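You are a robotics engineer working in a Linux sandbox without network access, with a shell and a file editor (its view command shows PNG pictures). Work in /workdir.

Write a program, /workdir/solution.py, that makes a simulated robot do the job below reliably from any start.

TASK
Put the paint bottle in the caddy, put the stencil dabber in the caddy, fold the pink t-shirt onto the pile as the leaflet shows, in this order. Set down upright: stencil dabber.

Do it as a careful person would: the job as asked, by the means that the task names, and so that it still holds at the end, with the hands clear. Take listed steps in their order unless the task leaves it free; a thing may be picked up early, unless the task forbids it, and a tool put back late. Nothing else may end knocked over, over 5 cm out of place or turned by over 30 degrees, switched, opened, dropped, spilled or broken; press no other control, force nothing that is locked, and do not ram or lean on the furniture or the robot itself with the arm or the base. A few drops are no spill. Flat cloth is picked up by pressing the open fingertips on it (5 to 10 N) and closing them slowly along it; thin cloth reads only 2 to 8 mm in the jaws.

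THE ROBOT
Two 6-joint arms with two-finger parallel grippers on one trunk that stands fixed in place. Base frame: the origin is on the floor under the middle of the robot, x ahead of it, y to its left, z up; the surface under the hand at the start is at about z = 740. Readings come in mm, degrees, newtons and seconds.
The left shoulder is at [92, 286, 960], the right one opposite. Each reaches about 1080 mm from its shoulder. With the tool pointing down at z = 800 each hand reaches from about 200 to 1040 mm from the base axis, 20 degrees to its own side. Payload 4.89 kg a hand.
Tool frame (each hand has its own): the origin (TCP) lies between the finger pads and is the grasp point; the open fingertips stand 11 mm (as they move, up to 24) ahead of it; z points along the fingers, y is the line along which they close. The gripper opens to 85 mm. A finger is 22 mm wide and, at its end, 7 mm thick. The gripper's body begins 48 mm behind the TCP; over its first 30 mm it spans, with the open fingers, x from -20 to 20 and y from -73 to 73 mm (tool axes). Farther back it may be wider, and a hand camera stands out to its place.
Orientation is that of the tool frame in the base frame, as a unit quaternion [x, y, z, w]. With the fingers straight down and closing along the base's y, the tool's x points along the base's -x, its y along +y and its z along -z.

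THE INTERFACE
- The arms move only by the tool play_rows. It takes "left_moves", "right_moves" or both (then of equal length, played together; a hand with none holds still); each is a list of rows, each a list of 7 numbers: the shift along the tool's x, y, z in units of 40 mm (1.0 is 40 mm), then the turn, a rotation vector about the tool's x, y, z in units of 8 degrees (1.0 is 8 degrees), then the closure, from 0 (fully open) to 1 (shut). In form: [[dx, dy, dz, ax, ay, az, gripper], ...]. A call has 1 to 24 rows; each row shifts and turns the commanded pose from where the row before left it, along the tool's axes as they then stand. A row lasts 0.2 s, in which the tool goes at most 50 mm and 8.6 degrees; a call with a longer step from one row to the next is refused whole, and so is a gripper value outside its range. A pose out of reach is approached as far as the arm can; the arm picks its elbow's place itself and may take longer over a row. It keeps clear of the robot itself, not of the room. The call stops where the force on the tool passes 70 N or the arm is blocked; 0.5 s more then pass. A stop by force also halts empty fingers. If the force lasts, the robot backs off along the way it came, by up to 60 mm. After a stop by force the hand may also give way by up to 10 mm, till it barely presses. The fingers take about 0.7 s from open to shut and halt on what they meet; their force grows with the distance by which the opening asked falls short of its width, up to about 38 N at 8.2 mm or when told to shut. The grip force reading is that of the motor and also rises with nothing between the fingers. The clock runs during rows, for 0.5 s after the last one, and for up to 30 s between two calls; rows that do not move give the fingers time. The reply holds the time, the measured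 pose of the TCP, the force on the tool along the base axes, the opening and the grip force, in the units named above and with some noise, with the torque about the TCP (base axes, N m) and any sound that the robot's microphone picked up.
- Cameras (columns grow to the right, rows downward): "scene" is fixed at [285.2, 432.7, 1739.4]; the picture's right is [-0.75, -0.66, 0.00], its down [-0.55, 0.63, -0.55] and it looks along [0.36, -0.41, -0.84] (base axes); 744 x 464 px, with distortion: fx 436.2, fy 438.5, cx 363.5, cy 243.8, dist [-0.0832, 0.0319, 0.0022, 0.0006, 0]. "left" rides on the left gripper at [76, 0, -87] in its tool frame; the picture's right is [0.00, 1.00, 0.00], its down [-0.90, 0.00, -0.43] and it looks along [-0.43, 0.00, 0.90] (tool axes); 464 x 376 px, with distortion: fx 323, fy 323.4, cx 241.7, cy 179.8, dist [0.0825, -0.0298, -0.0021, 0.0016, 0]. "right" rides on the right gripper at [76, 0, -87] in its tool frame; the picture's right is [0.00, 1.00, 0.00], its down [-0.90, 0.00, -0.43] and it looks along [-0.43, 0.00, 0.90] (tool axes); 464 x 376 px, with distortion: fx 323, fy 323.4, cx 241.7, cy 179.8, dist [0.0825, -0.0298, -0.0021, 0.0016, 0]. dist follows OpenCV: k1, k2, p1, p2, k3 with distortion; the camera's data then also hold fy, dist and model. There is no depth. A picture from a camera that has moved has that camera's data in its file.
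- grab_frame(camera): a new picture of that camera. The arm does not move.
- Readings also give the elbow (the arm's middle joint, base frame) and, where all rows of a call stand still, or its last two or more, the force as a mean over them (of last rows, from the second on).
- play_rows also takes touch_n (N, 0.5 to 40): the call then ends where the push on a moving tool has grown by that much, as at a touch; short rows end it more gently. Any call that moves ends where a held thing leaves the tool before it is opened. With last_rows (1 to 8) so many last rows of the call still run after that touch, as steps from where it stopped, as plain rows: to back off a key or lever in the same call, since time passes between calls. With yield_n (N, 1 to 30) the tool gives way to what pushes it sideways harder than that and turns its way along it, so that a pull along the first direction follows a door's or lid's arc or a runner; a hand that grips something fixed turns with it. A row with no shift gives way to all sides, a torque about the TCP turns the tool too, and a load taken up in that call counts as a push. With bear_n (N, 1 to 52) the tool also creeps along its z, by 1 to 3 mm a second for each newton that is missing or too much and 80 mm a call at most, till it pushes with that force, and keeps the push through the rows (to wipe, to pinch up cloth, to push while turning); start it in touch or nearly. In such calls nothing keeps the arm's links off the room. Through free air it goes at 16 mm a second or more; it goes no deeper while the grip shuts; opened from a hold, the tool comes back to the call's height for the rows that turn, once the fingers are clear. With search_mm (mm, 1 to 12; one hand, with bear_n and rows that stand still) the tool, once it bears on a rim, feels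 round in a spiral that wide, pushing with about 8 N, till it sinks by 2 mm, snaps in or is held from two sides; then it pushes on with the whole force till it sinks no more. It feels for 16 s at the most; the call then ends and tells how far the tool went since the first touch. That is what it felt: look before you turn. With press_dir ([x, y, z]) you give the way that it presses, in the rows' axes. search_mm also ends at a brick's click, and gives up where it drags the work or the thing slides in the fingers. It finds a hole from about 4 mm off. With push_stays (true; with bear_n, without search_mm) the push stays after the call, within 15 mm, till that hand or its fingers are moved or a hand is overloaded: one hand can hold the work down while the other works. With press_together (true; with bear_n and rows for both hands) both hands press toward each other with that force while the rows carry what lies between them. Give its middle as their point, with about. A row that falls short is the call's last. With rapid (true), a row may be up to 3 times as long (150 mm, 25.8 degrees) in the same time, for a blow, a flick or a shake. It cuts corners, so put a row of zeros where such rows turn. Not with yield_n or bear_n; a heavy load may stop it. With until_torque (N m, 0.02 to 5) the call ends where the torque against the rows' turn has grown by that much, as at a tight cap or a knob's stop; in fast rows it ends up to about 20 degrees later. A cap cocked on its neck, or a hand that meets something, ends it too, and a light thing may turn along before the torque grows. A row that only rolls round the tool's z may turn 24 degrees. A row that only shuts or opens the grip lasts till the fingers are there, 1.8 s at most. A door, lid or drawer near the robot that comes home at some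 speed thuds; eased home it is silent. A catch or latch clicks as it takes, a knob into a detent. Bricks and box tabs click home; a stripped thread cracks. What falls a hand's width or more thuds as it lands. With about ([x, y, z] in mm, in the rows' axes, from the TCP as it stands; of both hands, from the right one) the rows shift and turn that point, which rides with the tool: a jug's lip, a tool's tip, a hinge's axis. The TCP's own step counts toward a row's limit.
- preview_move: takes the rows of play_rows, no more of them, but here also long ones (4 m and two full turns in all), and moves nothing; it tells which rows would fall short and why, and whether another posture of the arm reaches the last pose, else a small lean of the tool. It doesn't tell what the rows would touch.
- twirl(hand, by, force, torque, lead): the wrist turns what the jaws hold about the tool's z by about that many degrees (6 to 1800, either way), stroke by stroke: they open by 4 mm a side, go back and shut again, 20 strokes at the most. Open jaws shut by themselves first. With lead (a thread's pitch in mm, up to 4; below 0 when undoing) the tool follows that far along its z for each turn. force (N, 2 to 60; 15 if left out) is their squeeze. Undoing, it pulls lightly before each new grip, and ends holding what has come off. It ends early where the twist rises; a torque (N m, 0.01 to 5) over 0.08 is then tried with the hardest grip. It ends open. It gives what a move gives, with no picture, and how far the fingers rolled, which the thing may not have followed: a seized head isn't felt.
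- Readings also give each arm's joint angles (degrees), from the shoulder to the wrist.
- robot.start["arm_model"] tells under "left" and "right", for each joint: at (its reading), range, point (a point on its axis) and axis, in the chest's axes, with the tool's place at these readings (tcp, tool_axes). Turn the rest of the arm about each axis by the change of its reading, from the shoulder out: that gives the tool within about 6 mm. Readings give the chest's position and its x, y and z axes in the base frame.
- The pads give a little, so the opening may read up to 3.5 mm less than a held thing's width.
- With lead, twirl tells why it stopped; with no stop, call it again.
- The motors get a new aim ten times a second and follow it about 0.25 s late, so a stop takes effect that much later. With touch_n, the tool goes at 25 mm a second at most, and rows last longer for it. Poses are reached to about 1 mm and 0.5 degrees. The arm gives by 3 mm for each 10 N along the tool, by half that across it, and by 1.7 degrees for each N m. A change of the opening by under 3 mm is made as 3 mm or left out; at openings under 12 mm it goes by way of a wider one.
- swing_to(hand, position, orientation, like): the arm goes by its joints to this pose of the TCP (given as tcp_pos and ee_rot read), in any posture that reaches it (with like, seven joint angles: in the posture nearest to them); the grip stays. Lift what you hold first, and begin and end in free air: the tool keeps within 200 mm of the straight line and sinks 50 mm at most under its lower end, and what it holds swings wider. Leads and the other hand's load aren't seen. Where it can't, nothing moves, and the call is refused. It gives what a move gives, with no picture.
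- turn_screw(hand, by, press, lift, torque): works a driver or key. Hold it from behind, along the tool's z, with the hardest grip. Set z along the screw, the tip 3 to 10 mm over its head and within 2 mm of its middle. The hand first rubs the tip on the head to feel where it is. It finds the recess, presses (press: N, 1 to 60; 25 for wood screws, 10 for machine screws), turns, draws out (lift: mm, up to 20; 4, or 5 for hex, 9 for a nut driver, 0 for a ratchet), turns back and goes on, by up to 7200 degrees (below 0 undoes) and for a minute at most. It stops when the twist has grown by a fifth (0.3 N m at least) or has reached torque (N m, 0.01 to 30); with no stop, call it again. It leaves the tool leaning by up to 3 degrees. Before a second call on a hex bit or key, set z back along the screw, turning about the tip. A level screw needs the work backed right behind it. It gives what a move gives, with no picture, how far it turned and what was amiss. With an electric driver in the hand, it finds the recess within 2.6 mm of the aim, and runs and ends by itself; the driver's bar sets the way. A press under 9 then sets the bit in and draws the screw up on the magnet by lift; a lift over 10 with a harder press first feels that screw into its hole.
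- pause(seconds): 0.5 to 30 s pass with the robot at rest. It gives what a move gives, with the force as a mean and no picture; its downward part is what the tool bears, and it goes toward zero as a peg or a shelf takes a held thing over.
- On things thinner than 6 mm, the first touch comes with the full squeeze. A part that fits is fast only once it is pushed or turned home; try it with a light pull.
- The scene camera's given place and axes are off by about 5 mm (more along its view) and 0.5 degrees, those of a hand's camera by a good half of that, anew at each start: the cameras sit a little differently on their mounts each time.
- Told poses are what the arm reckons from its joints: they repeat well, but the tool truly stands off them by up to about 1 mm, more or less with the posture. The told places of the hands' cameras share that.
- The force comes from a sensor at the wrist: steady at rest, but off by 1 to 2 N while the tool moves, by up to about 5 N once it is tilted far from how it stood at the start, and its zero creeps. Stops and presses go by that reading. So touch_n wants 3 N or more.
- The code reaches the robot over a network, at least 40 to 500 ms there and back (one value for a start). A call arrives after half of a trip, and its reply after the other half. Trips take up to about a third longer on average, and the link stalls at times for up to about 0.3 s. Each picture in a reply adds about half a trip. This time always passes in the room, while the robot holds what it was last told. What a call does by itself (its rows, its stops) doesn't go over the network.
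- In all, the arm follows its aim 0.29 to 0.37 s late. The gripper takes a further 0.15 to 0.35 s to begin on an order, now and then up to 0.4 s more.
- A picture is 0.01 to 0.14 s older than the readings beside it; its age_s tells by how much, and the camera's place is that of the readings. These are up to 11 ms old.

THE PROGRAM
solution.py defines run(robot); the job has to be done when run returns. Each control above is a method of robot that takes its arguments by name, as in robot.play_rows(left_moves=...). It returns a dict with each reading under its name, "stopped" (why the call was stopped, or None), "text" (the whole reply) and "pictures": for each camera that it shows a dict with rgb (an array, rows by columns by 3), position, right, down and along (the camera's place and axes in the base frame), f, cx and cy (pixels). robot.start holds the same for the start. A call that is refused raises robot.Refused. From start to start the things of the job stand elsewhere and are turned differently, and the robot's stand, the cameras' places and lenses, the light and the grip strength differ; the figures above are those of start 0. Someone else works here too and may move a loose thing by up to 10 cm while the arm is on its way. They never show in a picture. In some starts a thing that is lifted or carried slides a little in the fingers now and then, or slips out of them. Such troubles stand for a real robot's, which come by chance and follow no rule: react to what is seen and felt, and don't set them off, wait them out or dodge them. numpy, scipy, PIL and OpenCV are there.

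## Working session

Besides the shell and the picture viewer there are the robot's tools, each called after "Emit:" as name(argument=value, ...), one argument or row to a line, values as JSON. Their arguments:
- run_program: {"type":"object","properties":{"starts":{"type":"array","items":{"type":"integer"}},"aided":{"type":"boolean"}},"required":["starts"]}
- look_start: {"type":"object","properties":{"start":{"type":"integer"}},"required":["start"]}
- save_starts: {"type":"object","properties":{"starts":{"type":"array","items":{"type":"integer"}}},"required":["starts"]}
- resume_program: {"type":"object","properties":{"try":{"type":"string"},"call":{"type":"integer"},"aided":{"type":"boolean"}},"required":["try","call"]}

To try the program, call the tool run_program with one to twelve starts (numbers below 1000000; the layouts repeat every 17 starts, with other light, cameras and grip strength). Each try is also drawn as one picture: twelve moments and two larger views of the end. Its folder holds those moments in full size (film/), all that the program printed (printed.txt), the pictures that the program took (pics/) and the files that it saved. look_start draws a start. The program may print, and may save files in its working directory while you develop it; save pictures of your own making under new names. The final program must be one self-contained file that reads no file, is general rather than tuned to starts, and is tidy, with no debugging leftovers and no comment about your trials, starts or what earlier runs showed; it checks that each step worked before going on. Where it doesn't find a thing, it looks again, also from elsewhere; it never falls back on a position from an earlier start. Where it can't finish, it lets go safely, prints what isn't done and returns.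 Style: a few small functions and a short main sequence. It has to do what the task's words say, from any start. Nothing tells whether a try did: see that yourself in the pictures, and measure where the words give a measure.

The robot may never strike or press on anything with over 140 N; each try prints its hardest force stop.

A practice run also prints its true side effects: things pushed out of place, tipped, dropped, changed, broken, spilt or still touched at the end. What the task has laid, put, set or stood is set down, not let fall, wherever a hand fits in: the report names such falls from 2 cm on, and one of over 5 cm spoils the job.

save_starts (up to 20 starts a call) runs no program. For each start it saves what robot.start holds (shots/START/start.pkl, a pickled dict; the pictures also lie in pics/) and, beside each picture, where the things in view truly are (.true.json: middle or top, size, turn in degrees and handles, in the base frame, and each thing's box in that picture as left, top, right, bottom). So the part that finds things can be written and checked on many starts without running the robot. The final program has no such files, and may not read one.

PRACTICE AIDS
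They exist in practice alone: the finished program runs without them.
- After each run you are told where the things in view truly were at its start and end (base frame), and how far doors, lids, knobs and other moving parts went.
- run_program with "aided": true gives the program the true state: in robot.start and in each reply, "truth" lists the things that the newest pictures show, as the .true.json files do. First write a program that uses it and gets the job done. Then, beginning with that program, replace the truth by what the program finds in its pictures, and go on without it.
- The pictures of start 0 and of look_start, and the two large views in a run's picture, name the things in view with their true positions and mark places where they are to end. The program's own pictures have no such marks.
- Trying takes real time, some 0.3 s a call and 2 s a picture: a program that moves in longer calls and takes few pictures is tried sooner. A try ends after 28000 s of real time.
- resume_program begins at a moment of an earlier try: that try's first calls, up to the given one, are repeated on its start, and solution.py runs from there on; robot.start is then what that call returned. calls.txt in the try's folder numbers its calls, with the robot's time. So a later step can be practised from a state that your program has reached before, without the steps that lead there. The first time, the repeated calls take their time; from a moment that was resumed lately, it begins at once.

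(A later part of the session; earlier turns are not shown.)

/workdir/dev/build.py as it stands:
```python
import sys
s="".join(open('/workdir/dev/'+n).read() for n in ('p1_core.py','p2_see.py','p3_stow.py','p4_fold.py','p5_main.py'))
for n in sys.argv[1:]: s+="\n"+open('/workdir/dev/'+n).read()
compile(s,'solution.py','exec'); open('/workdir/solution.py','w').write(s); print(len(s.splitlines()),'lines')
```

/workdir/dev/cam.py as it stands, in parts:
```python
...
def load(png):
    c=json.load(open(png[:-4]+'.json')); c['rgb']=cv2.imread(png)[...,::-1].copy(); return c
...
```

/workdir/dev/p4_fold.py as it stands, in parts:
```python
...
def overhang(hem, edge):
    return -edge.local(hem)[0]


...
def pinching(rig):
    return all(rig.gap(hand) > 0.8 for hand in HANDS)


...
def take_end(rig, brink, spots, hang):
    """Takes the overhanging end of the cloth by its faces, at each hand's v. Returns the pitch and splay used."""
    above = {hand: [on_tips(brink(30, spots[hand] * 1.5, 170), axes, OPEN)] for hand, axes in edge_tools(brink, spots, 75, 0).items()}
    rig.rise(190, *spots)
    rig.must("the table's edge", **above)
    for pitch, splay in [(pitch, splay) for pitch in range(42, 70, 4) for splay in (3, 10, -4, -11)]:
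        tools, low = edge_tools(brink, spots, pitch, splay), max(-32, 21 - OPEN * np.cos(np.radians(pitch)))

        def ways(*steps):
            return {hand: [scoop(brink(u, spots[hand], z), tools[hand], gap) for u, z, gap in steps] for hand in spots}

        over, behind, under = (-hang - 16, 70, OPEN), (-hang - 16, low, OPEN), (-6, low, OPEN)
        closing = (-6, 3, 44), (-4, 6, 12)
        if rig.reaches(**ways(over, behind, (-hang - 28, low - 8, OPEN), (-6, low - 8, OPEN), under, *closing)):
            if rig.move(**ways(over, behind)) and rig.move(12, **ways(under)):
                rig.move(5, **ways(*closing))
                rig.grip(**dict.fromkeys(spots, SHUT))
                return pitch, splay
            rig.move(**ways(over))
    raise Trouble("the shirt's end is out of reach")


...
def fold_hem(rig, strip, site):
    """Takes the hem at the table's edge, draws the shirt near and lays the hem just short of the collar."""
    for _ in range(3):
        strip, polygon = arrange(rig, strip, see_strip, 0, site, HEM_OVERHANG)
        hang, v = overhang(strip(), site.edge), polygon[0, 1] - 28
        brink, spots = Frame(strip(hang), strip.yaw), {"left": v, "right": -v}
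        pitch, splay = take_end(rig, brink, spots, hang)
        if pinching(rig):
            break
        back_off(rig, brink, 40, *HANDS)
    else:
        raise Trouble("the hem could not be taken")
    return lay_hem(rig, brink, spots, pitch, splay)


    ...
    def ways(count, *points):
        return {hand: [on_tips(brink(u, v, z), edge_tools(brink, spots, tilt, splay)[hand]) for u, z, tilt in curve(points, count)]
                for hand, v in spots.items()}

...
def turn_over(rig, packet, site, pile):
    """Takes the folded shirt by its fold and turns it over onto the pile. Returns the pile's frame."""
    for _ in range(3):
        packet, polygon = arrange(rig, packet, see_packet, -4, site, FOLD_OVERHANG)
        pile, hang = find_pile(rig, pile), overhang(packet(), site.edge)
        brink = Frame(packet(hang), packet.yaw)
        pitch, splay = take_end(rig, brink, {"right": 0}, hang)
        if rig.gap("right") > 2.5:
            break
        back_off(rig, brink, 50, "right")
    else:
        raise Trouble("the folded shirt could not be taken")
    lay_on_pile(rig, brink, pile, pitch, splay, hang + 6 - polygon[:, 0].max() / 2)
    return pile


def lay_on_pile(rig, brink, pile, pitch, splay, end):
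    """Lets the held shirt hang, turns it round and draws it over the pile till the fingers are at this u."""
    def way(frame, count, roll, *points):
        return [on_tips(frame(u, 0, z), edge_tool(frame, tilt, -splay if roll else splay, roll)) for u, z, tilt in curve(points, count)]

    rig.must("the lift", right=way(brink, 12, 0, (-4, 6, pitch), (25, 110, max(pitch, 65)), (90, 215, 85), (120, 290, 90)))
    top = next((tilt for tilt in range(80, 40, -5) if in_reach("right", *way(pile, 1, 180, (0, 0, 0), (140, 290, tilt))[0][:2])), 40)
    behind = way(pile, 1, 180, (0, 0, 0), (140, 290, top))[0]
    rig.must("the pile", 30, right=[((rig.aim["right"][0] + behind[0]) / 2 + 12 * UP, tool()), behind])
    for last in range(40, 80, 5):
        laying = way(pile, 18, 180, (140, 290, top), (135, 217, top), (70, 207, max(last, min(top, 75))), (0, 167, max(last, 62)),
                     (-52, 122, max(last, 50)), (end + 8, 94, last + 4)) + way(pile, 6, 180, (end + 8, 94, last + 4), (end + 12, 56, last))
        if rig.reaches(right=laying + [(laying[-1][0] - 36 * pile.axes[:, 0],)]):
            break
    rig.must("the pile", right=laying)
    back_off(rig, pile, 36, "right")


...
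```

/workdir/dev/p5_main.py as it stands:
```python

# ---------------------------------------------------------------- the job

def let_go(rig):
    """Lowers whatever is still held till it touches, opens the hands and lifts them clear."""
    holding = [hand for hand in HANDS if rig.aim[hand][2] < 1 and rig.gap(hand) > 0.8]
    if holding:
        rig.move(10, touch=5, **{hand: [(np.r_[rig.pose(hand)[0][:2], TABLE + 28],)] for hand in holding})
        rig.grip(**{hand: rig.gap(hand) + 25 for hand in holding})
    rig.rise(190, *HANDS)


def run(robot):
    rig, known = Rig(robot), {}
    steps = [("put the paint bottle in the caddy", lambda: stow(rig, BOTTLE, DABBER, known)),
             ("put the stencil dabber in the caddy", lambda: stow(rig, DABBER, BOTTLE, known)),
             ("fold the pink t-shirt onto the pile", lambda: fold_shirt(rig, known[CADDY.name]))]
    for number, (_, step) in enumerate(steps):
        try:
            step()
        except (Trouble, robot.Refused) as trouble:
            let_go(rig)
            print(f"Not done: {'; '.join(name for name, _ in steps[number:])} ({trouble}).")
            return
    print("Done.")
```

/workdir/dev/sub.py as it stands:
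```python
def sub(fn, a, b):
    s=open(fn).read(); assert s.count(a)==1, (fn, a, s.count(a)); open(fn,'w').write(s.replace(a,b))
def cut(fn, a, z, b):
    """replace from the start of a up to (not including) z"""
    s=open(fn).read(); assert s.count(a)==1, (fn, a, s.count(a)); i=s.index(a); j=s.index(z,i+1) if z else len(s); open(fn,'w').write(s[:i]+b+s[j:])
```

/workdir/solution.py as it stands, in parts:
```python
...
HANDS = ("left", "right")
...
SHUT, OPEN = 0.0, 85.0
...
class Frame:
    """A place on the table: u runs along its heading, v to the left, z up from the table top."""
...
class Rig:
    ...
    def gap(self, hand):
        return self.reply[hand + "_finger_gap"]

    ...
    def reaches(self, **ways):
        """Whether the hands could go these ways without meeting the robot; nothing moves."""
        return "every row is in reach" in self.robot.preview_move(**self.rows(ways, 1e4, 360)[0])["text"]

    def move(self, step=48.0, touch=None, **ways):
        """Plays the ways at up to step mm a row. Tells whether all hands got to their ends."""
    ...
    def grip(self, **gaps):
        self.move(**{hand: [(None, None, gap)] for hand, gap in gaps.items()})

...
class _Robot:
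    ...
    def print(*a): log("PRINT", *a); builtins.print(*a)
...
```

View /tmp/m.png

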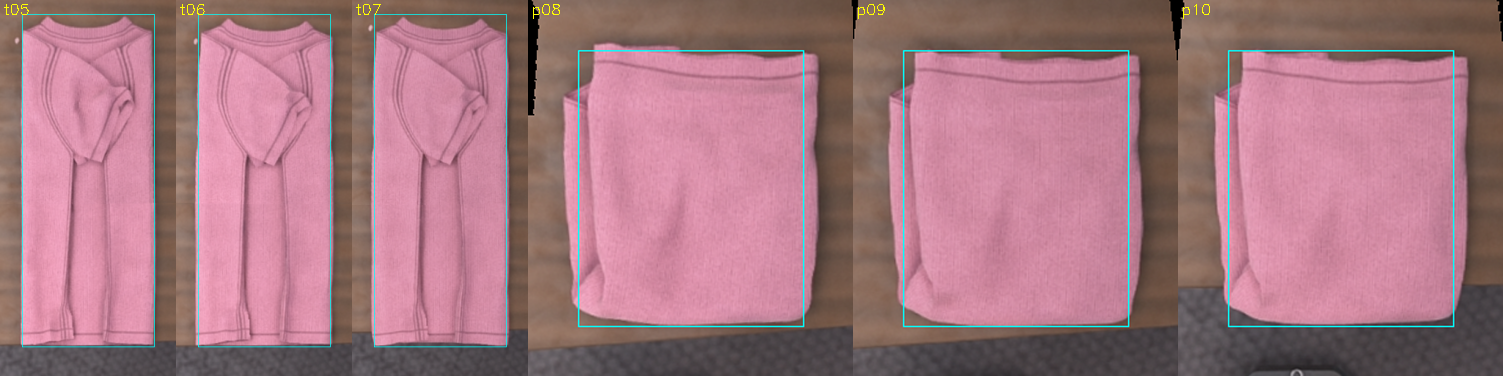

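```bash
cd /workdir/dev; python3 - <<'E'
from sub import *
f='p4_fold.py'
sub(f,'''        over, behind, under = (-hang - 16, 70, OPEN), (-hang - 16, low, OPEN), (-6, low, OPEN)
        closing = (-6, 3, 44), (-4, 6, 12)
        if rig.reaches(**ways(over, behind, (-hang - 28, low - 8, OPEN), (-6, low - 8, OPEN), under, *closing)):
            if rig.move(**ways(over, behind)) and rig.move(12, **ways(under)):
                rig.move(5, **ways(*closing))
                rig.grip(**dict.fromkeys(spots, SHUT))
                return pitch, splay
            rig.move(**ways(over))
''','''        over, behind, under = (-hang - 16, 70, OPEN), (-hang - 16, low, OPEN), (-9, low, OPEN)
        closing = (-8, low / 2, 70), (-6, 3, 44), (-4, 6, 12)
        if rig.reaches(**ways(over, behind, (-hang - 28, low - 8, OPEN), (-6, low - 8, OPEN), under, *closing)):
            if rig.move(**ways(over, behind)) and rig.move(12, **ways(under)) and rig.move(5, touch=22, **ways(*closing)):
                rig.grip(**dict.fromkeys(spots, SHUT))
                return pitch, splay
            rig.move(12, **ways(behind, over))
            brink = Frame(brink(-2), brink.yaw)
''')
sub(f,'all(rig.gap(hand) > 0.8 for hand in HANDS)','all(0.8 < rig.gap(hand) < 15 for hand in HANDS)')
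sub(f,'''        hang, v = overhang(strip(), site.edge), polygon[0, 1] - 28
        brink, spots = Frame(strip(hang), strip.yaw), {"left": v, "right": -v}
''','''        spots = {"left": polygon[0, 1] - 28, "right": 28 - polygon[0, 1]}
        hang = min(overhang(strip(0, v), site.edge) for v in spots.values())
        brink = Frame(strip(hang), strip.yaw)
''')
sub(f,'if rig.gap("right") > 2.5:','if 2.5 < rig.gap("right") < 20:')
sub(f,'rig.reaches(right=laying + [','rig.reaches(right=laying[1::2] + [')
E
python3 build.py dbg.py; python3 -c "import ast;ast.parse(open('/workdir/solution.py').read())"
```

```text
1096 lines
```

Emit:
run_program(
  starts=[5,11,15,1,9,3,7,16],
  aided=true,
)

```text
start 5: the program ran to its end; ended at 530 s after 258 calls; force stops 0; side effects: none; picture: runs/037_start5/film.png
truly, at the start (base frame, mm): paint bottle middle [565.0, 165.0, 782.0], turned -171.0 degrees; caddy top [704.0, 136.0, 744.0], turned 44.0 degrees; stencil dabber middle [630.0, -24.0, 768.0], turned -109.0 degrees; pink t-shirt middle [776.0, -230.0, 742.0], its own corners (two of the hem, then the upper outer ends) [[544.0, -397.0, 742.0], [545.0, -64.0, 742.0], [891.0, 22.0, 743.0], [891.0, -483.0, 743.0]], the middle of its top edge [979.0, -230.0, 742.0], 100% lying open; caddy middle [704.0, 136.0, 757.0], turned 44.0 degrees; folded green t-shirt middle [760.0, -617.0, 771.0], turned -69.0 degrees
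truly, at the end (base frame, mm): paint bottle middle [681.0, 159.0, 786.0], turned 174.0 degrees; caddy top [704.0, 136.0, 744.0], turned 44.0 degrees; stencil dabber middle [724.0, 113.0, 772.0], turned -96.0 degrees; pink t-shirt middle [751.0, -617.0, 795.0], its own corners (two of the hem, then the upper outer ends) [[840.0, -545.0, 787.0], [834.0, -595.0, 783.0], [745.0, -560.0, 791.0], [795.0, -669.0, 795.0]], the middle of its top edge [857.0, -583.0, 796.0], 26% lying open; folded green t-shirt middle [760.0, -617.0, 771.0], turned -69.0 degrees; folded green t-shirt middle [762.0, -623.0, 750.0], turned -72.0 degrees
Done.

start 11: the program ran to its end; ended at 399 s after 239 calls; force stops 0; side effects: none; picture: runs/037_start11/film.png
truly, at the start (base frame, mm): paint bottle middle [556.0, 208.0, 782.0], turned -26.0 degrees; caddy top [812.0, 269.0, 744.0], turned 0.0 degrees; stencil dabber middle [709.0, 233.0, 768.0], turned 176.0 degrees; pink t-shirt middle [798.0, -126.0, 742.0], its own corners (two of the hem, then the upper outer ends) [[565.0, -291.0, 742.0], [568.0, 42.0, 742.0], [915.0, 125.0, 743.0], [911.0, -380.0, 743.0]], the middle of its top edge [1001.0, -128.0, 742.0], 100% lying open; caddy middle [812.0, 269.0, 757.0], turned 0.0 degrees
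truly, at the end (base frame, mm): paint bottle middle [812.0, 301.0, 786.0], turned -10.0 degrees; caddy top [812.0, 269.0, 744.0], turned 0.0 degrees; stencil dabber middle [811.0, 239.0, 772.0], turned 162.0 degrees; pink t-shirt middle [673.0, -521.0, 795.0], its own corners (two of the hem, then the upper outer ends) [[758.0, -408.0, 767.0], [760.0, -519.0, 783.0], [674.0, -453.0, 794.0], [718.0, -572.0, 796.0]], the middle of its top edge [778.0, -498.0, 789.0], 25% lying open; folded green t-shirt middle [675.0, -524.0, 771.0], turned -74.0 degrees; folded green t-shirt middle [677.0, -527.0, 750.0], turned -77.0 degrees
Done.

start 15: the program ran to its end; ended at 193 s after 134 calls; force stops 0; side effects: none; picture: runs/037_start15/film.png
truly, at the start (base frame, mm): paint bottle middle [683.0, 88.0, 782.0], turned 102.0 degrees; caddy top [881.0, 116.0, 744.0], turned -57.0 degrees; stencil dabber middle [548.0, 73.0, 768.0], turned 51.0 degrees; pink t-shirt middle [776.0, -230.0, 742.0], its own corners (two of the hem, then the upper outer ends) [[544.0, -397.0, 742.0], [545.0, -64.0, 742.0], [891.0, 22.0, 743.0], [891.0, -483.0, 743.0]], the middle of its top edge [979.0, -230.0, 742.0], 100% lying open; caddy middle [881.0, 116.0, 757.0], turned -57.0 degrees
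truly, at the end (base frame, mm): paint bottle middle [908.0, 133.0, 786.0], turned 111.0 degrees; caddy top [881.0, 116.0, 744.0], turned -57.0 degrees; stencil dabber middle [855.0, 99.0, 772.0], turned 65.0 degrees; pink t-shirt middle [762.0, -211.0, 744.0], its own corners (two of the hem, then the upper outer ends) [[540.0, -266.0, 761.0], [529.0, -87.0, 744.0], [869.0, 10.0, 742.0], [880.0, -185.0, 755.0]], the middle of its top edge [963.0, -241.0, 742.0], 77% lying open; leaflet middle [1134.0, -242.0, 873.0], turned -87.0 degrees; caddy middle [881.0, 116.0, 757.0], turned -57.0 degrees
Not done: fold the pink t-shirt onto the pile (the hands stopped short of the shirt).

start 1: the program ran to its end; ended at 424 s after 266 calls; force stops 0; side effects: none; picture: runs/037_start1/film.png
truly, at the start (base frame, mm): paint bottle middle [559.0, 314.0, 782.0], turned -149.0 degrees; caddy top [760.0, 255.0, 744.0], turned -87.0 degrees; stencil dabber middle [444.0, 212.0, 768.0], turned 11.0 degrees; pink t-shirt middle [654.0, -85.0, 742.0], its own corners (two of the hem, then the upper outer ends) [[418.0, -245.0, 742.0], [427.0, 88.0, 742.0], [776.0, 164.0, 743.0], [762.0, -341.0, 743.0]], the middle of its top edge [857.0, -91.0, 742.0], 100% lying open; caddy middle [760.0, 255.0, 757.0], turned -87.0 degrees; folded green t-shirt middle [578.0, -447.0, 771.0], turned -70.0 degrees
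truly, at the end (base frame, mm): paint bottle middle [790.0, 256.0, 786.0], turned -149.0 degrees; caddy top [760.0, 255.0, 744.0], turned -87.0 degrees; stencil dabber middle [728.0, 253.0, 772.0], turned 26.0 degrees; pink t-shirt middle [567.0, -448.0, 794.0], its own corners (two of the hem, then the upper outer ends) [[635.0, -324.0, 754.0], [672.0, -460.0, 786.0], [569.0, -393.0, 787.0], [611.0, -502.0, 799.0]], the middle of its top edge [675.0, -419.0, 783.0], 29% lying open
Done.

start 9: the program ran to its end; ended at 465 s after 254 calls; force stops 0; side effects: none; picture: runs/037_start9/film.png
truly, at the start (base frame, mm): paint bottle middle [610.0, 96.0, 782.0], turned -133.0 degrees; caddy top [734.0, 216.0, 744.0], turned -60.0 degrees; stencil dabber middle [546.0, 195.0, 768.0], turned -60.0 degrees; pink t-shirt middle [637.0, -120.0, 742.0], its own corners (two of the hem, then the upper outer ends) [[408.0, -290.0, 742.0], [403.0, 43.0, 742.0], [748.0, 134.0, 742.0], [755.0, -371.0, 743.0]], the middle of its top edge [840.0, -117.0, 742.0], 100% lying open; caddy middle [734.0, 216.0, 757.0], turned -60.0 degrees
truly, at the end (base frame, mm): paint bottle middle [758.0, 233.0, 786.0], turned -178.0 degrees; caddy top [734.0, 216.0, 744.0], turned -60.0 degrees; stencil dabber middle [705.0, 203.0, 772.0], turned -54.0 degrees; pink t-shirt middle [625.0, -520.0, 795.0], its own corners (two of the hem, then the upper outer ends) [[757.0, -497.0, 783.0], [718.0, -578.0, 783.0], [652.0, -461.0, 793.0], [629.0, -588.0, 796.0]], the middle of its top edge [732.0, -554.0, 804.0], 25% lying open; folded green t-shirt middle [640.0, -522.0, 771.0], turned -100.0 degrees; folded green t-shirt middle [637.0, -535.0, 750.0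], turned -103.0 degrees
Done.

start 3: the program ran to its end; ended at 409 s after 251 calls; force stops 0; side effects: none; picture: runs/037_start3/film.png
truly, at the start (base frame, mm): paint bottle middle [621.0, 167.0, 782.0], turned -135.0 degrees; caddy top [819.0, 219.0, 744.0], turned -90.0 degrees; stencil dabber middle [619.0, 52.0, 768.0], turned 122.0 degrees; pink t-shirt middle [806.0, -191.0, 742.0], its own corners (two of the hem, then the upper outer ends) [[578.0, -362.0, 742.0], [571.0, -29.0, 742.0], [916.0, 64.0, 743.0], [926.0, -441.0, 743.0]], the middle of its top edge [1009.0, -187.0, 742.0], 100% lying open; caddy middle [819.0, 219.0, 757.0], turned -90.0 degrees
truly, at the end (base frame, mm): paint bottle middle [852.0, 218.0, 786.0], turned -126.0 degrees; caddy top [819.0, 219.0, 744.0], turned -90.0 degrees; stencil dabber middle [788.0, 218.0, 772.0], turned 140.0 degrees; pink t-shirt middle [819.0, -624.0, 796.0], its own corners (two of the hem, then the upper outer ends) [[961.0, -616.0, 777.0], [908.0, -665.0, 783.0], [848.0, -578.0, 795.0], [817.0, -689.0, 793.0]], the middle of its top edge [920.0, -667.0, 801.0], 25% lying open; folded green t-shirt middle [823.0, -629.0, 771.0], turned -111.0 degrees; folded green t-shirt middle [817.0, -633.0, 750.0], turned -114.0 degrees
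Done.

start 7: the program ran to its end; ended at 433 s after 248 calls; force stops 0; side effects: none; picture: runs/037_start7/film.png
truly, at the start (base frame, mm): paint bottle middle [570.0, 210.0, 782.0], turned -40.0 degrees; caddy top [840.0, 239.0, 744.0], turned -105.0 degrees; stencil dabber middle [679.0, 189.0, 768.0], turned -140.0 degrees; pink t-shirt middle [754.0, -140.0, 742.0], its own corners (two of the hem, then the upper outer ends) [[530.0, -316.0, 742.0], [516.0, 17.0, 742.0], [856.0, 116.0, 744.0], [879.0, -387.0, 743.0]], the middle of its top edge [957.0, -131.0, 742.0], 100% lying open; caddy middle [840.0, 239.0, 757.0], turned -105.0 degrees
truly, at the end (base frame, mm): paint bottle middle [868.0, 232.0, 786.0], turned -31.0 degrees; caddy top [840.0, 239.0, 744.0], turned -105.0 degrees; stencil dabber middle [810.0, 247.0, 772.0], turned -171.0 degrees; pink t-shirt middle [733.0, -516.0, 796.0], its own corners (two of the hem, then the upper outer ends) [[839.0, -494.0, 785.0], [816.0, -518.0, 783.0], [754.0, -456.0, 793.0], [758.0, -575.0, 788.0]], the middle of its top edge [844.0, -539.0, 786.0], 25% lying open; folded green t-shirt middle [743.0, -524.0, 771.0], turned -92.0 degrees; folded green t-shirt middle [742.0, -535.0, 750.0], turned -95.0 degrees
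Done.

start 16: the program ran to its end; ended at 411 s after 244 calls; force stops 0; side effects: none; picture: runs/037_start16/film.png
truly, at the start (base frame, mm): paint bottle middle [738.0, 209.0, 782.0], turned 51.0 degrees; caddy top [880.0, 299.0, 744.0], turned -43.0 degrees; stencil dabber middle [617.0, 258.0, 768.0], turned -5.0 degrees; pink t-shirt middle [840.0, -117.0, 742.0], its own corners (two of the hem, then the upper outer ends) [[613.0, -289.0, 742.0], [605.0, 44.0, 742.0], [949.0, 138.0, 743.0], [961.0, -367.0, 743.0]], the middle of its top edge [1043.0, -112.0, 742.0], 100% lying open; folded green t-shirt middle [817.0, -545.0, 771.0], turned -80.0 degrees; folded green t-shirt middle [819.0, -547.0, 750.0], turned -83.0 degrees
truly, at the end (base frame, mm): paint bottle middle [899.0, 324.0, 786.0], turned 0.0 degrees; caddy top [880.0, 299.0, 744.0], turned -43.0 degrees; stencil dabber middle [856.0, 279.0, 772.0], turned -1.0 degrees; pink t-shirt middle [810.0, -546.0, 795.0], its own corners (two of the hem, then the upper outer ends) [[915.0, -479.0, 791.0], [937.0, -575.0, 782.0], [815.0, -483.0, 793.0], [844.0, -609.0, 798.0]], the middle of its top edge [921.0, -533.0, 792.0], 25% lying open; folded green t-shirt middle [817.0, -545.0, 771.0], turned -80.0 degrees; folded green t-shirt middle [819.0, -547.0, 750.0], turned -83.0 degrees
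Done.
```

```bash
cd /workdir; dev/S 037; W=420 dev/L 037 15; grep -e "  arc" -e gaps runs/037_start15/log.txt
```

```text
== 1
[take_end (54,3) hang 20] c198 gaps 4.7 4.0
[take_end (46,-4) hang 28] c239 gaps 85.0 6.1
  RESULT centre [4.2,8.3] yaw 2.1 size 226.1 191.1 range [[-109.0,115.8],[-87.9,104.8]] own [[99,96,15],[85,-42,45],[13,53,50],[16,-59,61],[107,-4,50]] top 89
  RESULT centre [1.4,6.7] yaw -0.2 size 228.5 192.7 range [[-112.8,113.1],[-89.5,102.3]] own [[99,95,14],[86,-45,46],[13,54,47],[14,-63,59],[103,-8,43]] top 73
  cloth [370.2,-82.1] -0.7 size 221.0 191.5 own [[211,-29,5],[211,39,5],[120,-52,16],[120,59,9],[211,-2,2]] top 29
== 11
[take_end (42,3) hang 21] c174 gaps 4.3 3.5
[take_end (42,3) hang 30] c213 gaps 85.0 4.7
  RESULT centre [15.5,1.7] yaw -1.1 size 226.4 177.6 range [[-98.1,128.4],[-87.2,89.7]] own [[115,90,31],[84,-18,43],[20,65,57],[28,-58,59],[110,-7,49]] top 84
  RESULT centre [10.0,2.0] yaw -0.3 size 232.4 179.0 range [[-106.2,124.3],[-87.5,91.2]] own [[114,88,27],[84,-19,43],[20,68,54],[29,-58,56],[108,-4,49]] top 72
  cloth [471.4,-122.9] -1.1 size 222.6 185.9 own [[213,-27,5],[211,31,4],[124,-64,11],[125,60,8],[212,3,2]] top 32
== 15
  !! call 133 None ['left hand : row 14 (row 14: the arm would meet the other arm; short by 38.0 mm and 3.0 degrees)','right hand : row 14 (row 14: the arm would meet the other arm; short by 16.0 mm and 0.0 degrees)'] [5
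  !! call 134 None ['left hand : row 1 (row 1: the arm would meet the other arm; short by 23.0 mm and 0.0 degrees)'] [551.0,-208.0,907.0] [861.0,-151.0,929.0]
PRINT Not done: fold the pink t-shirt onto the pile (the hands stopped short of the shirt).
== 16
[take_end (42,3) hang 21] c177 gaps 4.8 4.8
[take_end (42,3) hang 29] c218 gaps 85.3 4.8
  RESULT centre [7.6,0.6] yaw -1.3 size 222.6 175.4 range [[-103.2,117.7],[-86.4,89.4]] own [[111,49,51],[116,-49,42],[10,61,54],[19,-63,59],[107,-7,51]] top 85
  RESULT centre [3.5,-0.9] yaw -1.2 size 226.6 175.5 range [[-109.9,116.6],[-88.4,88.0]] own [[110,49,51],[115,-50,42],[11,62,53],[18,-67,58],[107,-5,52]] top 74
  cloth [522.8,-119.1] -1.1 size 220.6 188.7 own [[211,-30,5],[212,32,5],[112,-55,17],[116,61,11],[208,2,2]] top 32
== 3
[take_end (42,3) hang 21] c183 gaps 4.3 4.3
[take_end (42,3) hang 29] c224 gaps 85.3 5.9
  RESULT centre [13.7,5.7] yaw -0.4 size 223.5 168.5 range [[-97.9,124.0],[-78.6,89.5]] own [[130,63,37],[95,-4,43],[11,54,59],[21,-56,59],[110,-2,61]] top 90
  RESULT centre [4.9,3.9] yaw -1.3 size 228.1 177.0 range [[-108.6,118.9],[-84.7,91.2]] own [[128,61,37],[96,-3,43],[9,57,55],[19,-58,53],[108,-1,61]] top 80
  cloth [520.4,-132.8] -0.3 size 217.4 199.2 own [[211,-34,5],[212,35,3],[114,-57,15],[118,58,7],[206,3,2]] top 29
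== 5
[take_end (42,3) hang 22] c193 gaps 4.6 4.6
[take_end (42,3) hang 29] c232 gaps 84.7 4.9
  RESULT centre [5.0,4.8] yaw -0.1 size 221.6 179.7 range [[-105.8,115.3],[-84.9,93.9]] own [[103,38,47],[79,-8,43],[7,58,52],[20,-56,57],[109,-1,54]] top 84
  RESULT centre [1.4,0.4] yaw -1.4 size 226.8 178.9 range [[-112.4,113.6],[-88.6,90.7]] own [[102,38,47],[79,-7,43],[8,58,51],[16,-61,55],[104,-4,56]] top 75
  cloth [471.1,-141.6] 0.5 size 218.9 199.4 own [[210,-31,4],[207,26,5],[112,-60,16],[119,56,7],[208,-6,2]] top 28
== 7
[take_end (42,3) hang 21] c184 gaps 4.1 4.8
[take_end (42,3) hang 30] c222 gaps 85.3 4.8
  RESULT centre [-0.9,4.8] yaw -3.4 size 231.5 170.1 range [[-117.1,113.4],[-84.6,91.7]] own [[100,33,50],[75,9,43],[13,65,57],[20,-50,51],[102,-7,43]] top 89
  RESULT centre [-2.5,4.5] yaw -3.7 size 230.0 174.6 range [[-118.6,113.5],[-88.0,92.6]] own [[98,34,45],[75,10,43],[12,70,53],[19,-49,48],[104,-10,46]] top 80
  cloth [468.1,-138.0] 0.0 size 222.8 193.2 own [[204,-29,4],[212,39,5],[118,-65,12],[125,55,11],[211,1,2]] top 28
== 9
[take_end (54,3) hang 18] c187 gaps 4.3 4.9
[take_end (46,-11) hang 29] c228 gaps 85.1 6.5
  RESULT centre [-5.6,1.2] yaw -9.1 size 234.2 172.8 range [[-123.0,116.6],[-89.4,92.4]] own [[113,44,43],[87,-41,43],[2,62,56],[3,-62,58],[100,-14,67]] top 96
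  RESULT centre [-6.3,-1.7] yaw -6.1 size 234.4 172.8 range [[-124.3,113.5],[-90.7,91.5]] own [[112,46,43],[88,-40,43],[3,63,53],[2,-66,56],[97,-14,64]] top 80
  cloth [369.5,-121.9] -0.7 size 220.2 195.2 own [[210,-39,6],[213,43,4],[118,-52,15],[115,69,7],[207,14,2]] top 30
== 15
[set_down] c28 | l [911,133,889] F=-0.6 gap=48.8 | r [520,-380,1060] F=-0.5 gap=85.1
[set_down] c67 | l [858,98,890] F=-0.5 gap=39.6 | r [520,-380,1060] F=0.2 gap=85.1
  edge [499.5,-230.1] -0.0
  shirt [544.5,-230.2] 0.0 ext [166.3,166.1,244.9] [166.1,166.1,245.9] own [[-1,-167,2],[1,166,2],[347,252,3],[346,-253,3],[434,0,2]] top 8
  slide by [-7.5,0.0] 0.0 to [537.0,-230.2]
  shirt [538.9,-229.7] -0.1 ext [165.7,166.2,245.3] [166.0,166.0,244.0] own [[0,-166,2],[3,166,4],[347,252,3],[346,-252,2],[434,-1,2]] top 8
  shirt [531.0,-254.1] 1.9 ext [166.6,166.6,241.1] [77.9,82.9,88.5] own [[9,-12,21],[3,167,4],[346,253,2],[351,58,15],[432,-1,2]] top 21
  !! call 133 None ['left hand : row 14 (row 14: the arm would meet the other arm; short by 38.0 mm and 3.0 degrees)','right hand : row 14 (row 14: the arm would meet the other arm; short by 16.0 mm and 0.0 degrees)'] [551.0,-208.0,905.0] [862.0,-151.0,909.0]
  !! call 134 None ['left hand : row 1 (row 1: the arm would meet the other arm; short by 23.0 mm and 0.0 degrees)'] [551.0,-208.0,907.0] [861.0,-151.0,929.0]
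PRINT Not done: fold the pink t-shirt onto the pile (the hands stopped short of the shirt).
  arc left release 53.0 lean 18.0
  arc right release -31.0 lean 0.0
  gaps 2.8 2.1 F 6.5 6.7
  gaps 2.8 2.1 F -0.2 0.6
  arc left release 66.9 lean 0.0
  arc right release -29.8 lean 0.0
  arc left release 66.9 lean 24.0
  arc right release -29.8 lean 0.0
  arc left release 66.9 lean 33.0
  arc right release -29.8 lean 0.0
  arc left release 66.9 lean 42.0
  arc right release -29.8 lean 0.0
```

View /tmp/m.png

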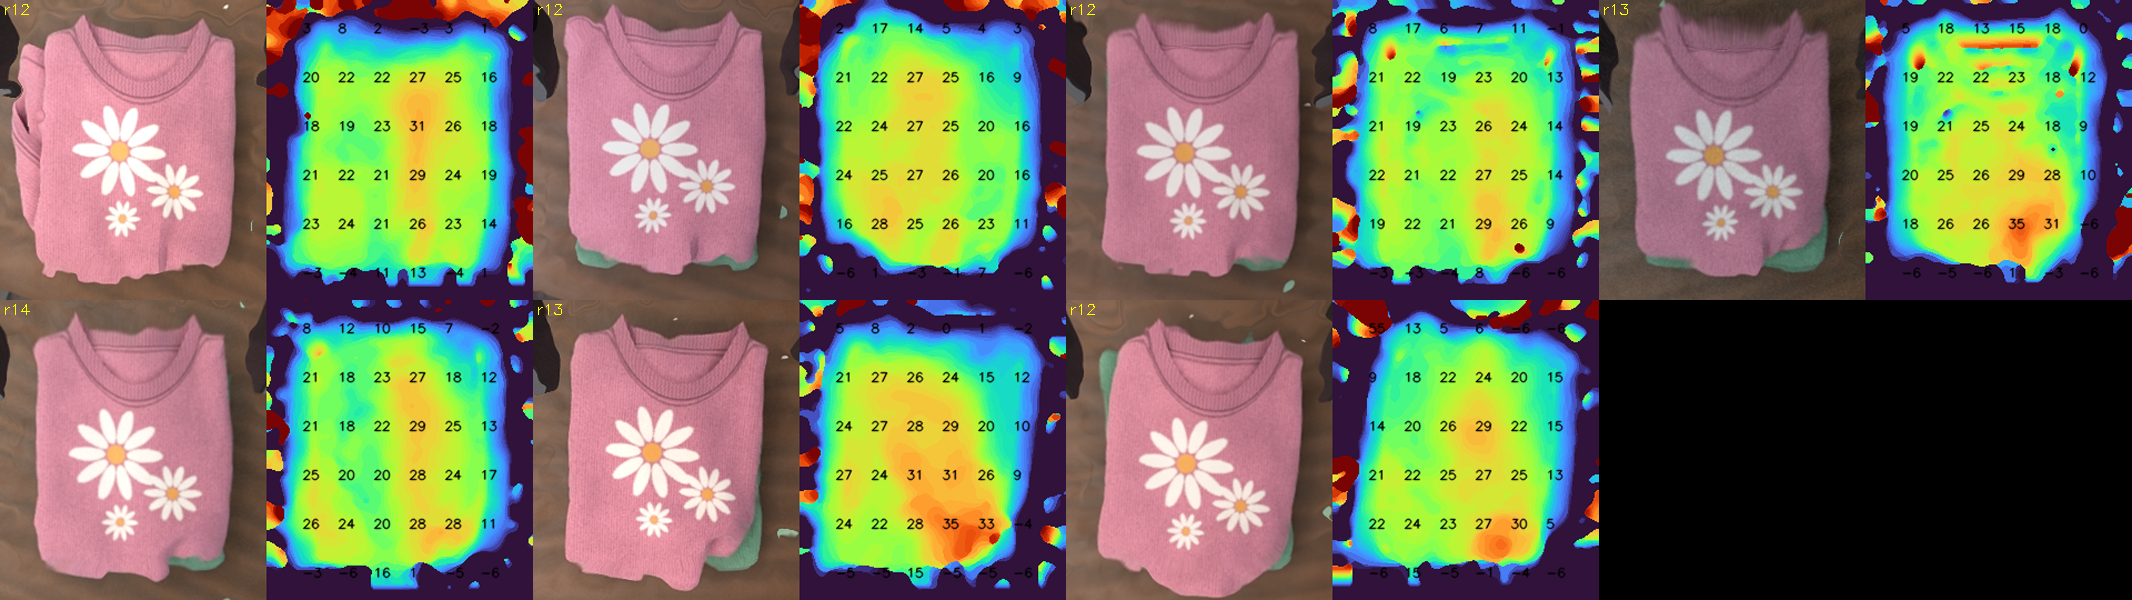

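```bash
cd /workdir; python3 - <<'E'
import json,glob,numpy as np
for s in range(17):
    T={}
    for f in glob.glob(f'shots/{s}/**/*.true.json',recursive=True):
        d=json.load(open(f)); d=d if isinstance(d,list) else d.get('things',d)
        for t in d:
            if 'centre' in t: T[t['name']]=t
    sh=T['pink t-shirt']; c=np.array(sh['own_corners']); hem=(c[0]+c[1])/2; n=np.array(sh['neck']); yaw=np.arctan2(*(n-hem)[1::-1])
    R=np.array([[np.cos(yaw),-np.sin(yaw)],[np.sin(yaw),np.cos(yaw)]])
    L=lambda k:((np.array(T[k]['centre'][:2])-hem[:2])@R).round() if k in T else None
    print(s,hem[:2].round(),round(np.degrees(yaw),1),'caddy',L('caddy'),T['caddy'].get('yaw'),'bottle',L('paint bottle'),'dab',L('stencil dabber'),'pile',L('folded green t-shirt'))
E
grep -n -A16 "^def lay_on_pile" runs/032_start5/solution.py; cat dev/v3.py dev/v4.py | head -80; nproc
```

```text
0 [ 521. -132.] 1.6 caddy [228. 368.] -56.0 bottle [ 48. 247.] dab [ 83. 452.] pile None
1 [422. -78.] -1.6 caddy [328. 343.] -87.0 bottle [125. 396.] dab [ 13. 291.] pile [ 166. -364.]
2 [ 544. -303.] 2.5 caddy [104. 476.] 94.0 bottle [ 31. 319.] dab [266. 308.] pile None
3 [ 574. -196.] 1.1 caddy [253. 410.] -90.0 bottle [ 54. 362.] dab [ 49. 247.] pile None
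4 [579. -76.] -1.9 caddy [350. 350.] -100.0 bottle [174. 411.] dab [ 59. 223.] pile None
5 [ 544. -230.] 0.1 caddy [160. 366.] 44.0 bottle [ 21. 395.] dab [ 86. 206.] pile [ 215. -387.]
6 [ 473. -148.] 0.6 caddy [143. 331.] -20.0 bottle [-25. 455.] dab [  5. 347.] pile None
7 [ 523. -150.] 2.4 caddy [333. 375.] -105.0 bottle [ 62. 357.] dab [170. 332.] pile None
8 [ 619. -105.] -3.8 caddy [211. 368.] -109.0 bottle [ 95. 312.] dab [111. 244.] pile None
9 [ 406. -124.] 0.9 caddy [334. 335.] -60.0 bottle [208. 216.] dab [145. 316.] pile None
10 [ 544. -130.] 0.1 caddy [239. 349.] -65.0 bottle [ 19. 257.] dab [ 78. 198.] pile None
11 [ 566. -124.] -0.5 caddy [242. 395.] 0.0 bottle [-13. 332.] dab [140. 359.] pile None
871:def lay_on_pile(rig, brink, pile, pitch, splay, end):
872-    """Lets the held shirt hang, turns it round and draws it over the pile till the fingers are at this u."""
873-    def way(frame, count, roll, *points):
874-        return [on_tips(frame(u, 0, z), edge_tool(frame, tilt, -splay if roll else splay, roll)) for u, z, tilt in curve(points, count)]
875-
876-    rig.must("the lift", right=way(brink, 12, 0, (-4, 6, pitch), (25, 110, max(pitch, 65)), (90, 215, 85), (120, 290, 90)))
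877-    top = next((tilt for tilt in range(80, 40, -5) if in_reach("right", *way(pile, 1, 180, (0, 0, 0), (140, 290, tilt))[0][:2])), 40)
878-    behind = way(pile, 1, 180, (0, 0, 0), (140, 290, top))[0]
879-    rig.must("the pile", 30, right=[((rig.aim["right"][0] + behind[0]) / 2 + 12 * UP, tool()), behind])
880-    for last in range(40, 80, 5):
881-        laying = way(pile, 22, 180, (140, 290, top), (135, 217, top), (70, 207, max(last, min(top, 75))), (0, 167, max(last, 62)),
882-                     (-45, 107, max(last, 50)), (end + 18, 72, last + 4), (end, 56, last))
883-        if rig.reaches(right=laying + [(laying[-1][0] - 36 * pile.axes[:, 0],)]):
884-            break
885-    rig.must("the pile", right=laying)
886-    rig.move(4, right=[(laying[-1][0] + 12 * pile.axes[:, 0],), ()])  # straightens the fold, whose corners trail
887-    back_off(rig, pile, 36, "right")
def variant(r):
    rig = resumed(r); place = Frame([595, 325])
    for w in ([(place(0, 0, 115), None, 49.5), ()], [(place(0, 0, 80),)], [(place(0, 0, 46),)]):
        rig.move(5, touch=7, left=w); snap(rig, ["left"]); state(rig, "d"); log(_truth["stencil dabber"]["centre"])
    rig.grip(left=SHUT); snap(rig, ["left"]); state(rig, "g"); log(_truth["stencil dabber"]["centre"])
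def variant(r):
    rig = Rig(r); rig.park("left"); look(rig, "right", (960, -230), 440, 0, 22)
    pm = r.preview_move
    def preview_move(**k):
        t = pm(**k); log("   ", t["text"].replace("\n", " ").replace("the arm would meet the other arm", "meet")[:70]); return t
    r.preview_move = preview_move
    for x, y in ((550, -130), (500, -230), (500, -303), (550, -190), (550, -230), (550, -270), (550, -303)):
        for side in (-1,):
            log(x, y, side); ways, arcs = plan_side(rig, Frame([x, y]), side, dict.fromkeys(HANDS, 0))
            log("    ->", [round(np.degrees(np.arccos(min(1, -a[0][1][2, 2])))) for a in arcs.values()])
2Traceback (most recent call last):
  File "<stdin>", line 11, in <module>
KeyError: 'caddy'
```

```bash
cd /workdir; dev/S 032 | grep -v take_end | cut -c1-210
```

```text
== 0
  RESULT centre [0.0,2.9] yaw -0.2 size 232.7 170.5 range [[-116.4,115.1],[-81.9,87.8]] own [[95,36,48],[93,-28,51],[19,70,60],[29,-59,65],[107,-1,43]] top 79
  RESULT centre [-0.4,3.3] yaw 0.2 size 230.1 171.4 range [[-115.4,112.6],[-81.7,89.3]] own [[96,37,48],[92,-32,49],[20,69,57],[24,-62,62],[104,-1,43]] top 73
  cloth [469.9,-140.8] 0.9 size 222.2 183.9 own [[203,-23,4],[207,24,4],[119,-67,17],[125,65,7],[211,-2,2]] top 29
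== 10
  RESULT centre [1.1,-2.7] yaw -0.9 size 227.7 180.3 range [[-112.4,114.0],[-93.1,86.9]] own [[102,48,50],[100,-48,48],[15,62,55],[17,-62,57],[104,-9,43]] top 76
  RESULT centre [0.2,-2.3] yaw -0.7 size 227.9 181.4 range [[-113.8,113.5],[-93.1,87.9]] own [[102,45,48],[100,-49,47],[16,62,51],[14,-62,56],[104,-10,43]] top 71
  cloth [470.5,-134.9] 0.6 size 225.1 191.7 own [[209,-28,5],[209,29,4],[120,-59,17],[118,58,11],[213,0,2]] top 33
== 14
  !! call 21 stopped in row 5 (left hand): the held thing left the tool; the commanded pose is now the measured one ['stopped in row 5 (left hand): the held thing left the tool; the commanded pose is now the me
  RESULT centre [6.2,-3.3] yaw -1.0 size 234.7 174.0 range [[-111.1,120.5],[-90.2,84.8]] own [[104,62,55],[102,-49,53],[28,62,55],[22,-68,54],[106,-11,47]] top 81
  RESULT centre [1.3,-5.0] yaw 1.1 size 234.8 178.4 range [[-115.1,118.3],[-92.9,85.3]] own [[103,64,52],[100,-52,51],[27,62,52],[20,-71,54],[104,-11,46]] top 70
  cloth [470.3,-130.2] -0.2 size 224.1 185.9 own [[206,-29,6],[207,24,4],[126,-63,15],[121,66,9],[214,5,2]] top 29
== 15
  !! call 113 None ['left hand : row 15 (row 15: the arm would meet the other arm; short by 16.0 mm and 0.0 degrees)'] [555.0,-280.0,917.0] [870.0,-449.0,917.0]
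  !! call 114 None ['left hand : row 1 (row 1: the arm would meet the other arm; short by 10.0 mm and 0.0 degrees)'] [555.0,-279.0,920.0] [870.0,-449.0,930.0]
PRINT Not done: fold the pink t-shirt onto the pile (the hands stopped short of the shirt).
== 16
  RESULT centre [4.9,3.4] yaw 0.9 size 228.4 175.6 range [[-109.2,117.6],[-85.3,89.5]] own [[103,38,47],[101,-31,51],[11,73,54],[28,-61,64],[111,-1,43]] top 78
  RESULT centre [2.6,2.1] yaw 0.0 size 227.0 176.2 range [[-110.9,116.1],[-85.8,89.8]] own [[104,35,46],[99,-34,51],[13,71,52],[24,-65,61],[109,-2,43]] top 70
  cloth [522.1,-128.9] -0.6 size 224.2 187.1 own [[211,-28,4],[209,26,4],[114,-69,16],[123,64,9],[211,-7,2]] top 30
== 5
  RESULT centre [0.3,-4.8] yaw -0.0 size 228.2 171.3 range [[-113.8,113.4],[-90.2,80.7]] own [[99,39,47],[78,-29,43],[11,61,48],[18,-65,52],[94,-7,43]] top 85
  RESULT centre [-1.4,-5.1] yaw -0.0 size 232.2 172.1 range [[-117.5,113.9],[-91.0,80.8]] own [[100,39,50],[77,-30,43],[11,62,48],[17,-68,53],[96,-8,43]] top 76
  cloth [468.2,-144.2] 0.3 size 223.1 188.8 own [[203,-29,4],[210,28,4],[115,-65,18],[123,62,9],[213,1,2]] top 32
== 7
  RESULT centre [3.5,-3.5] yaw -2.5 size 234.4 179.6 range [[-113.7,118.1],[-92.1,89.4]] own [[100,34,49],[109,-56,52],[23,60,56],[22,-66,60],[100,-16,44]] top 76
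  RESULT centre [1.7,-3.9] yaw -1.8 size 233.5 178.8 range [[-114.5,116.4],[-92.6,87.9]] own [[100,33,48],[107,-60,50],[22,61,55],[19,-70,59],[103,-17,43]] top 71
  cloth [470.2,-130.9] -0.3 size 221.5 190.4 own [[201,-27,4],[206,27,4],[117,-64,17],[125,62,5],[211,3,2]] top 29
== 9
[pick stencil dabber False lean 0] c56 gaps 85.1 85.1
  RESULT centre [2.0,1.1] yaw 5.2 size 226.6 174.2 range [[-109.5,115.9],[-88.8,94.6]] own [[98,51,46],[99,-23,52],[9,69,51],[31,-57,63],[105,8,44]] top 83
  RESULT centre [2.5,2.1] yaw 4.7 size 226.5 173.9 range [[-110.5,115.6],[-89.3,95.1]] own [[100,51,46],[98,-23,51],[11,70,51],[28,-58,57],[105,9,43]] top 71
  cloth [369.2,-127.9] 1.9 size 221.5 185.4 own [[210,-42,6],[211,27,4],[120,-54,16],[120,61,13],[210,5,2]] top 30
```

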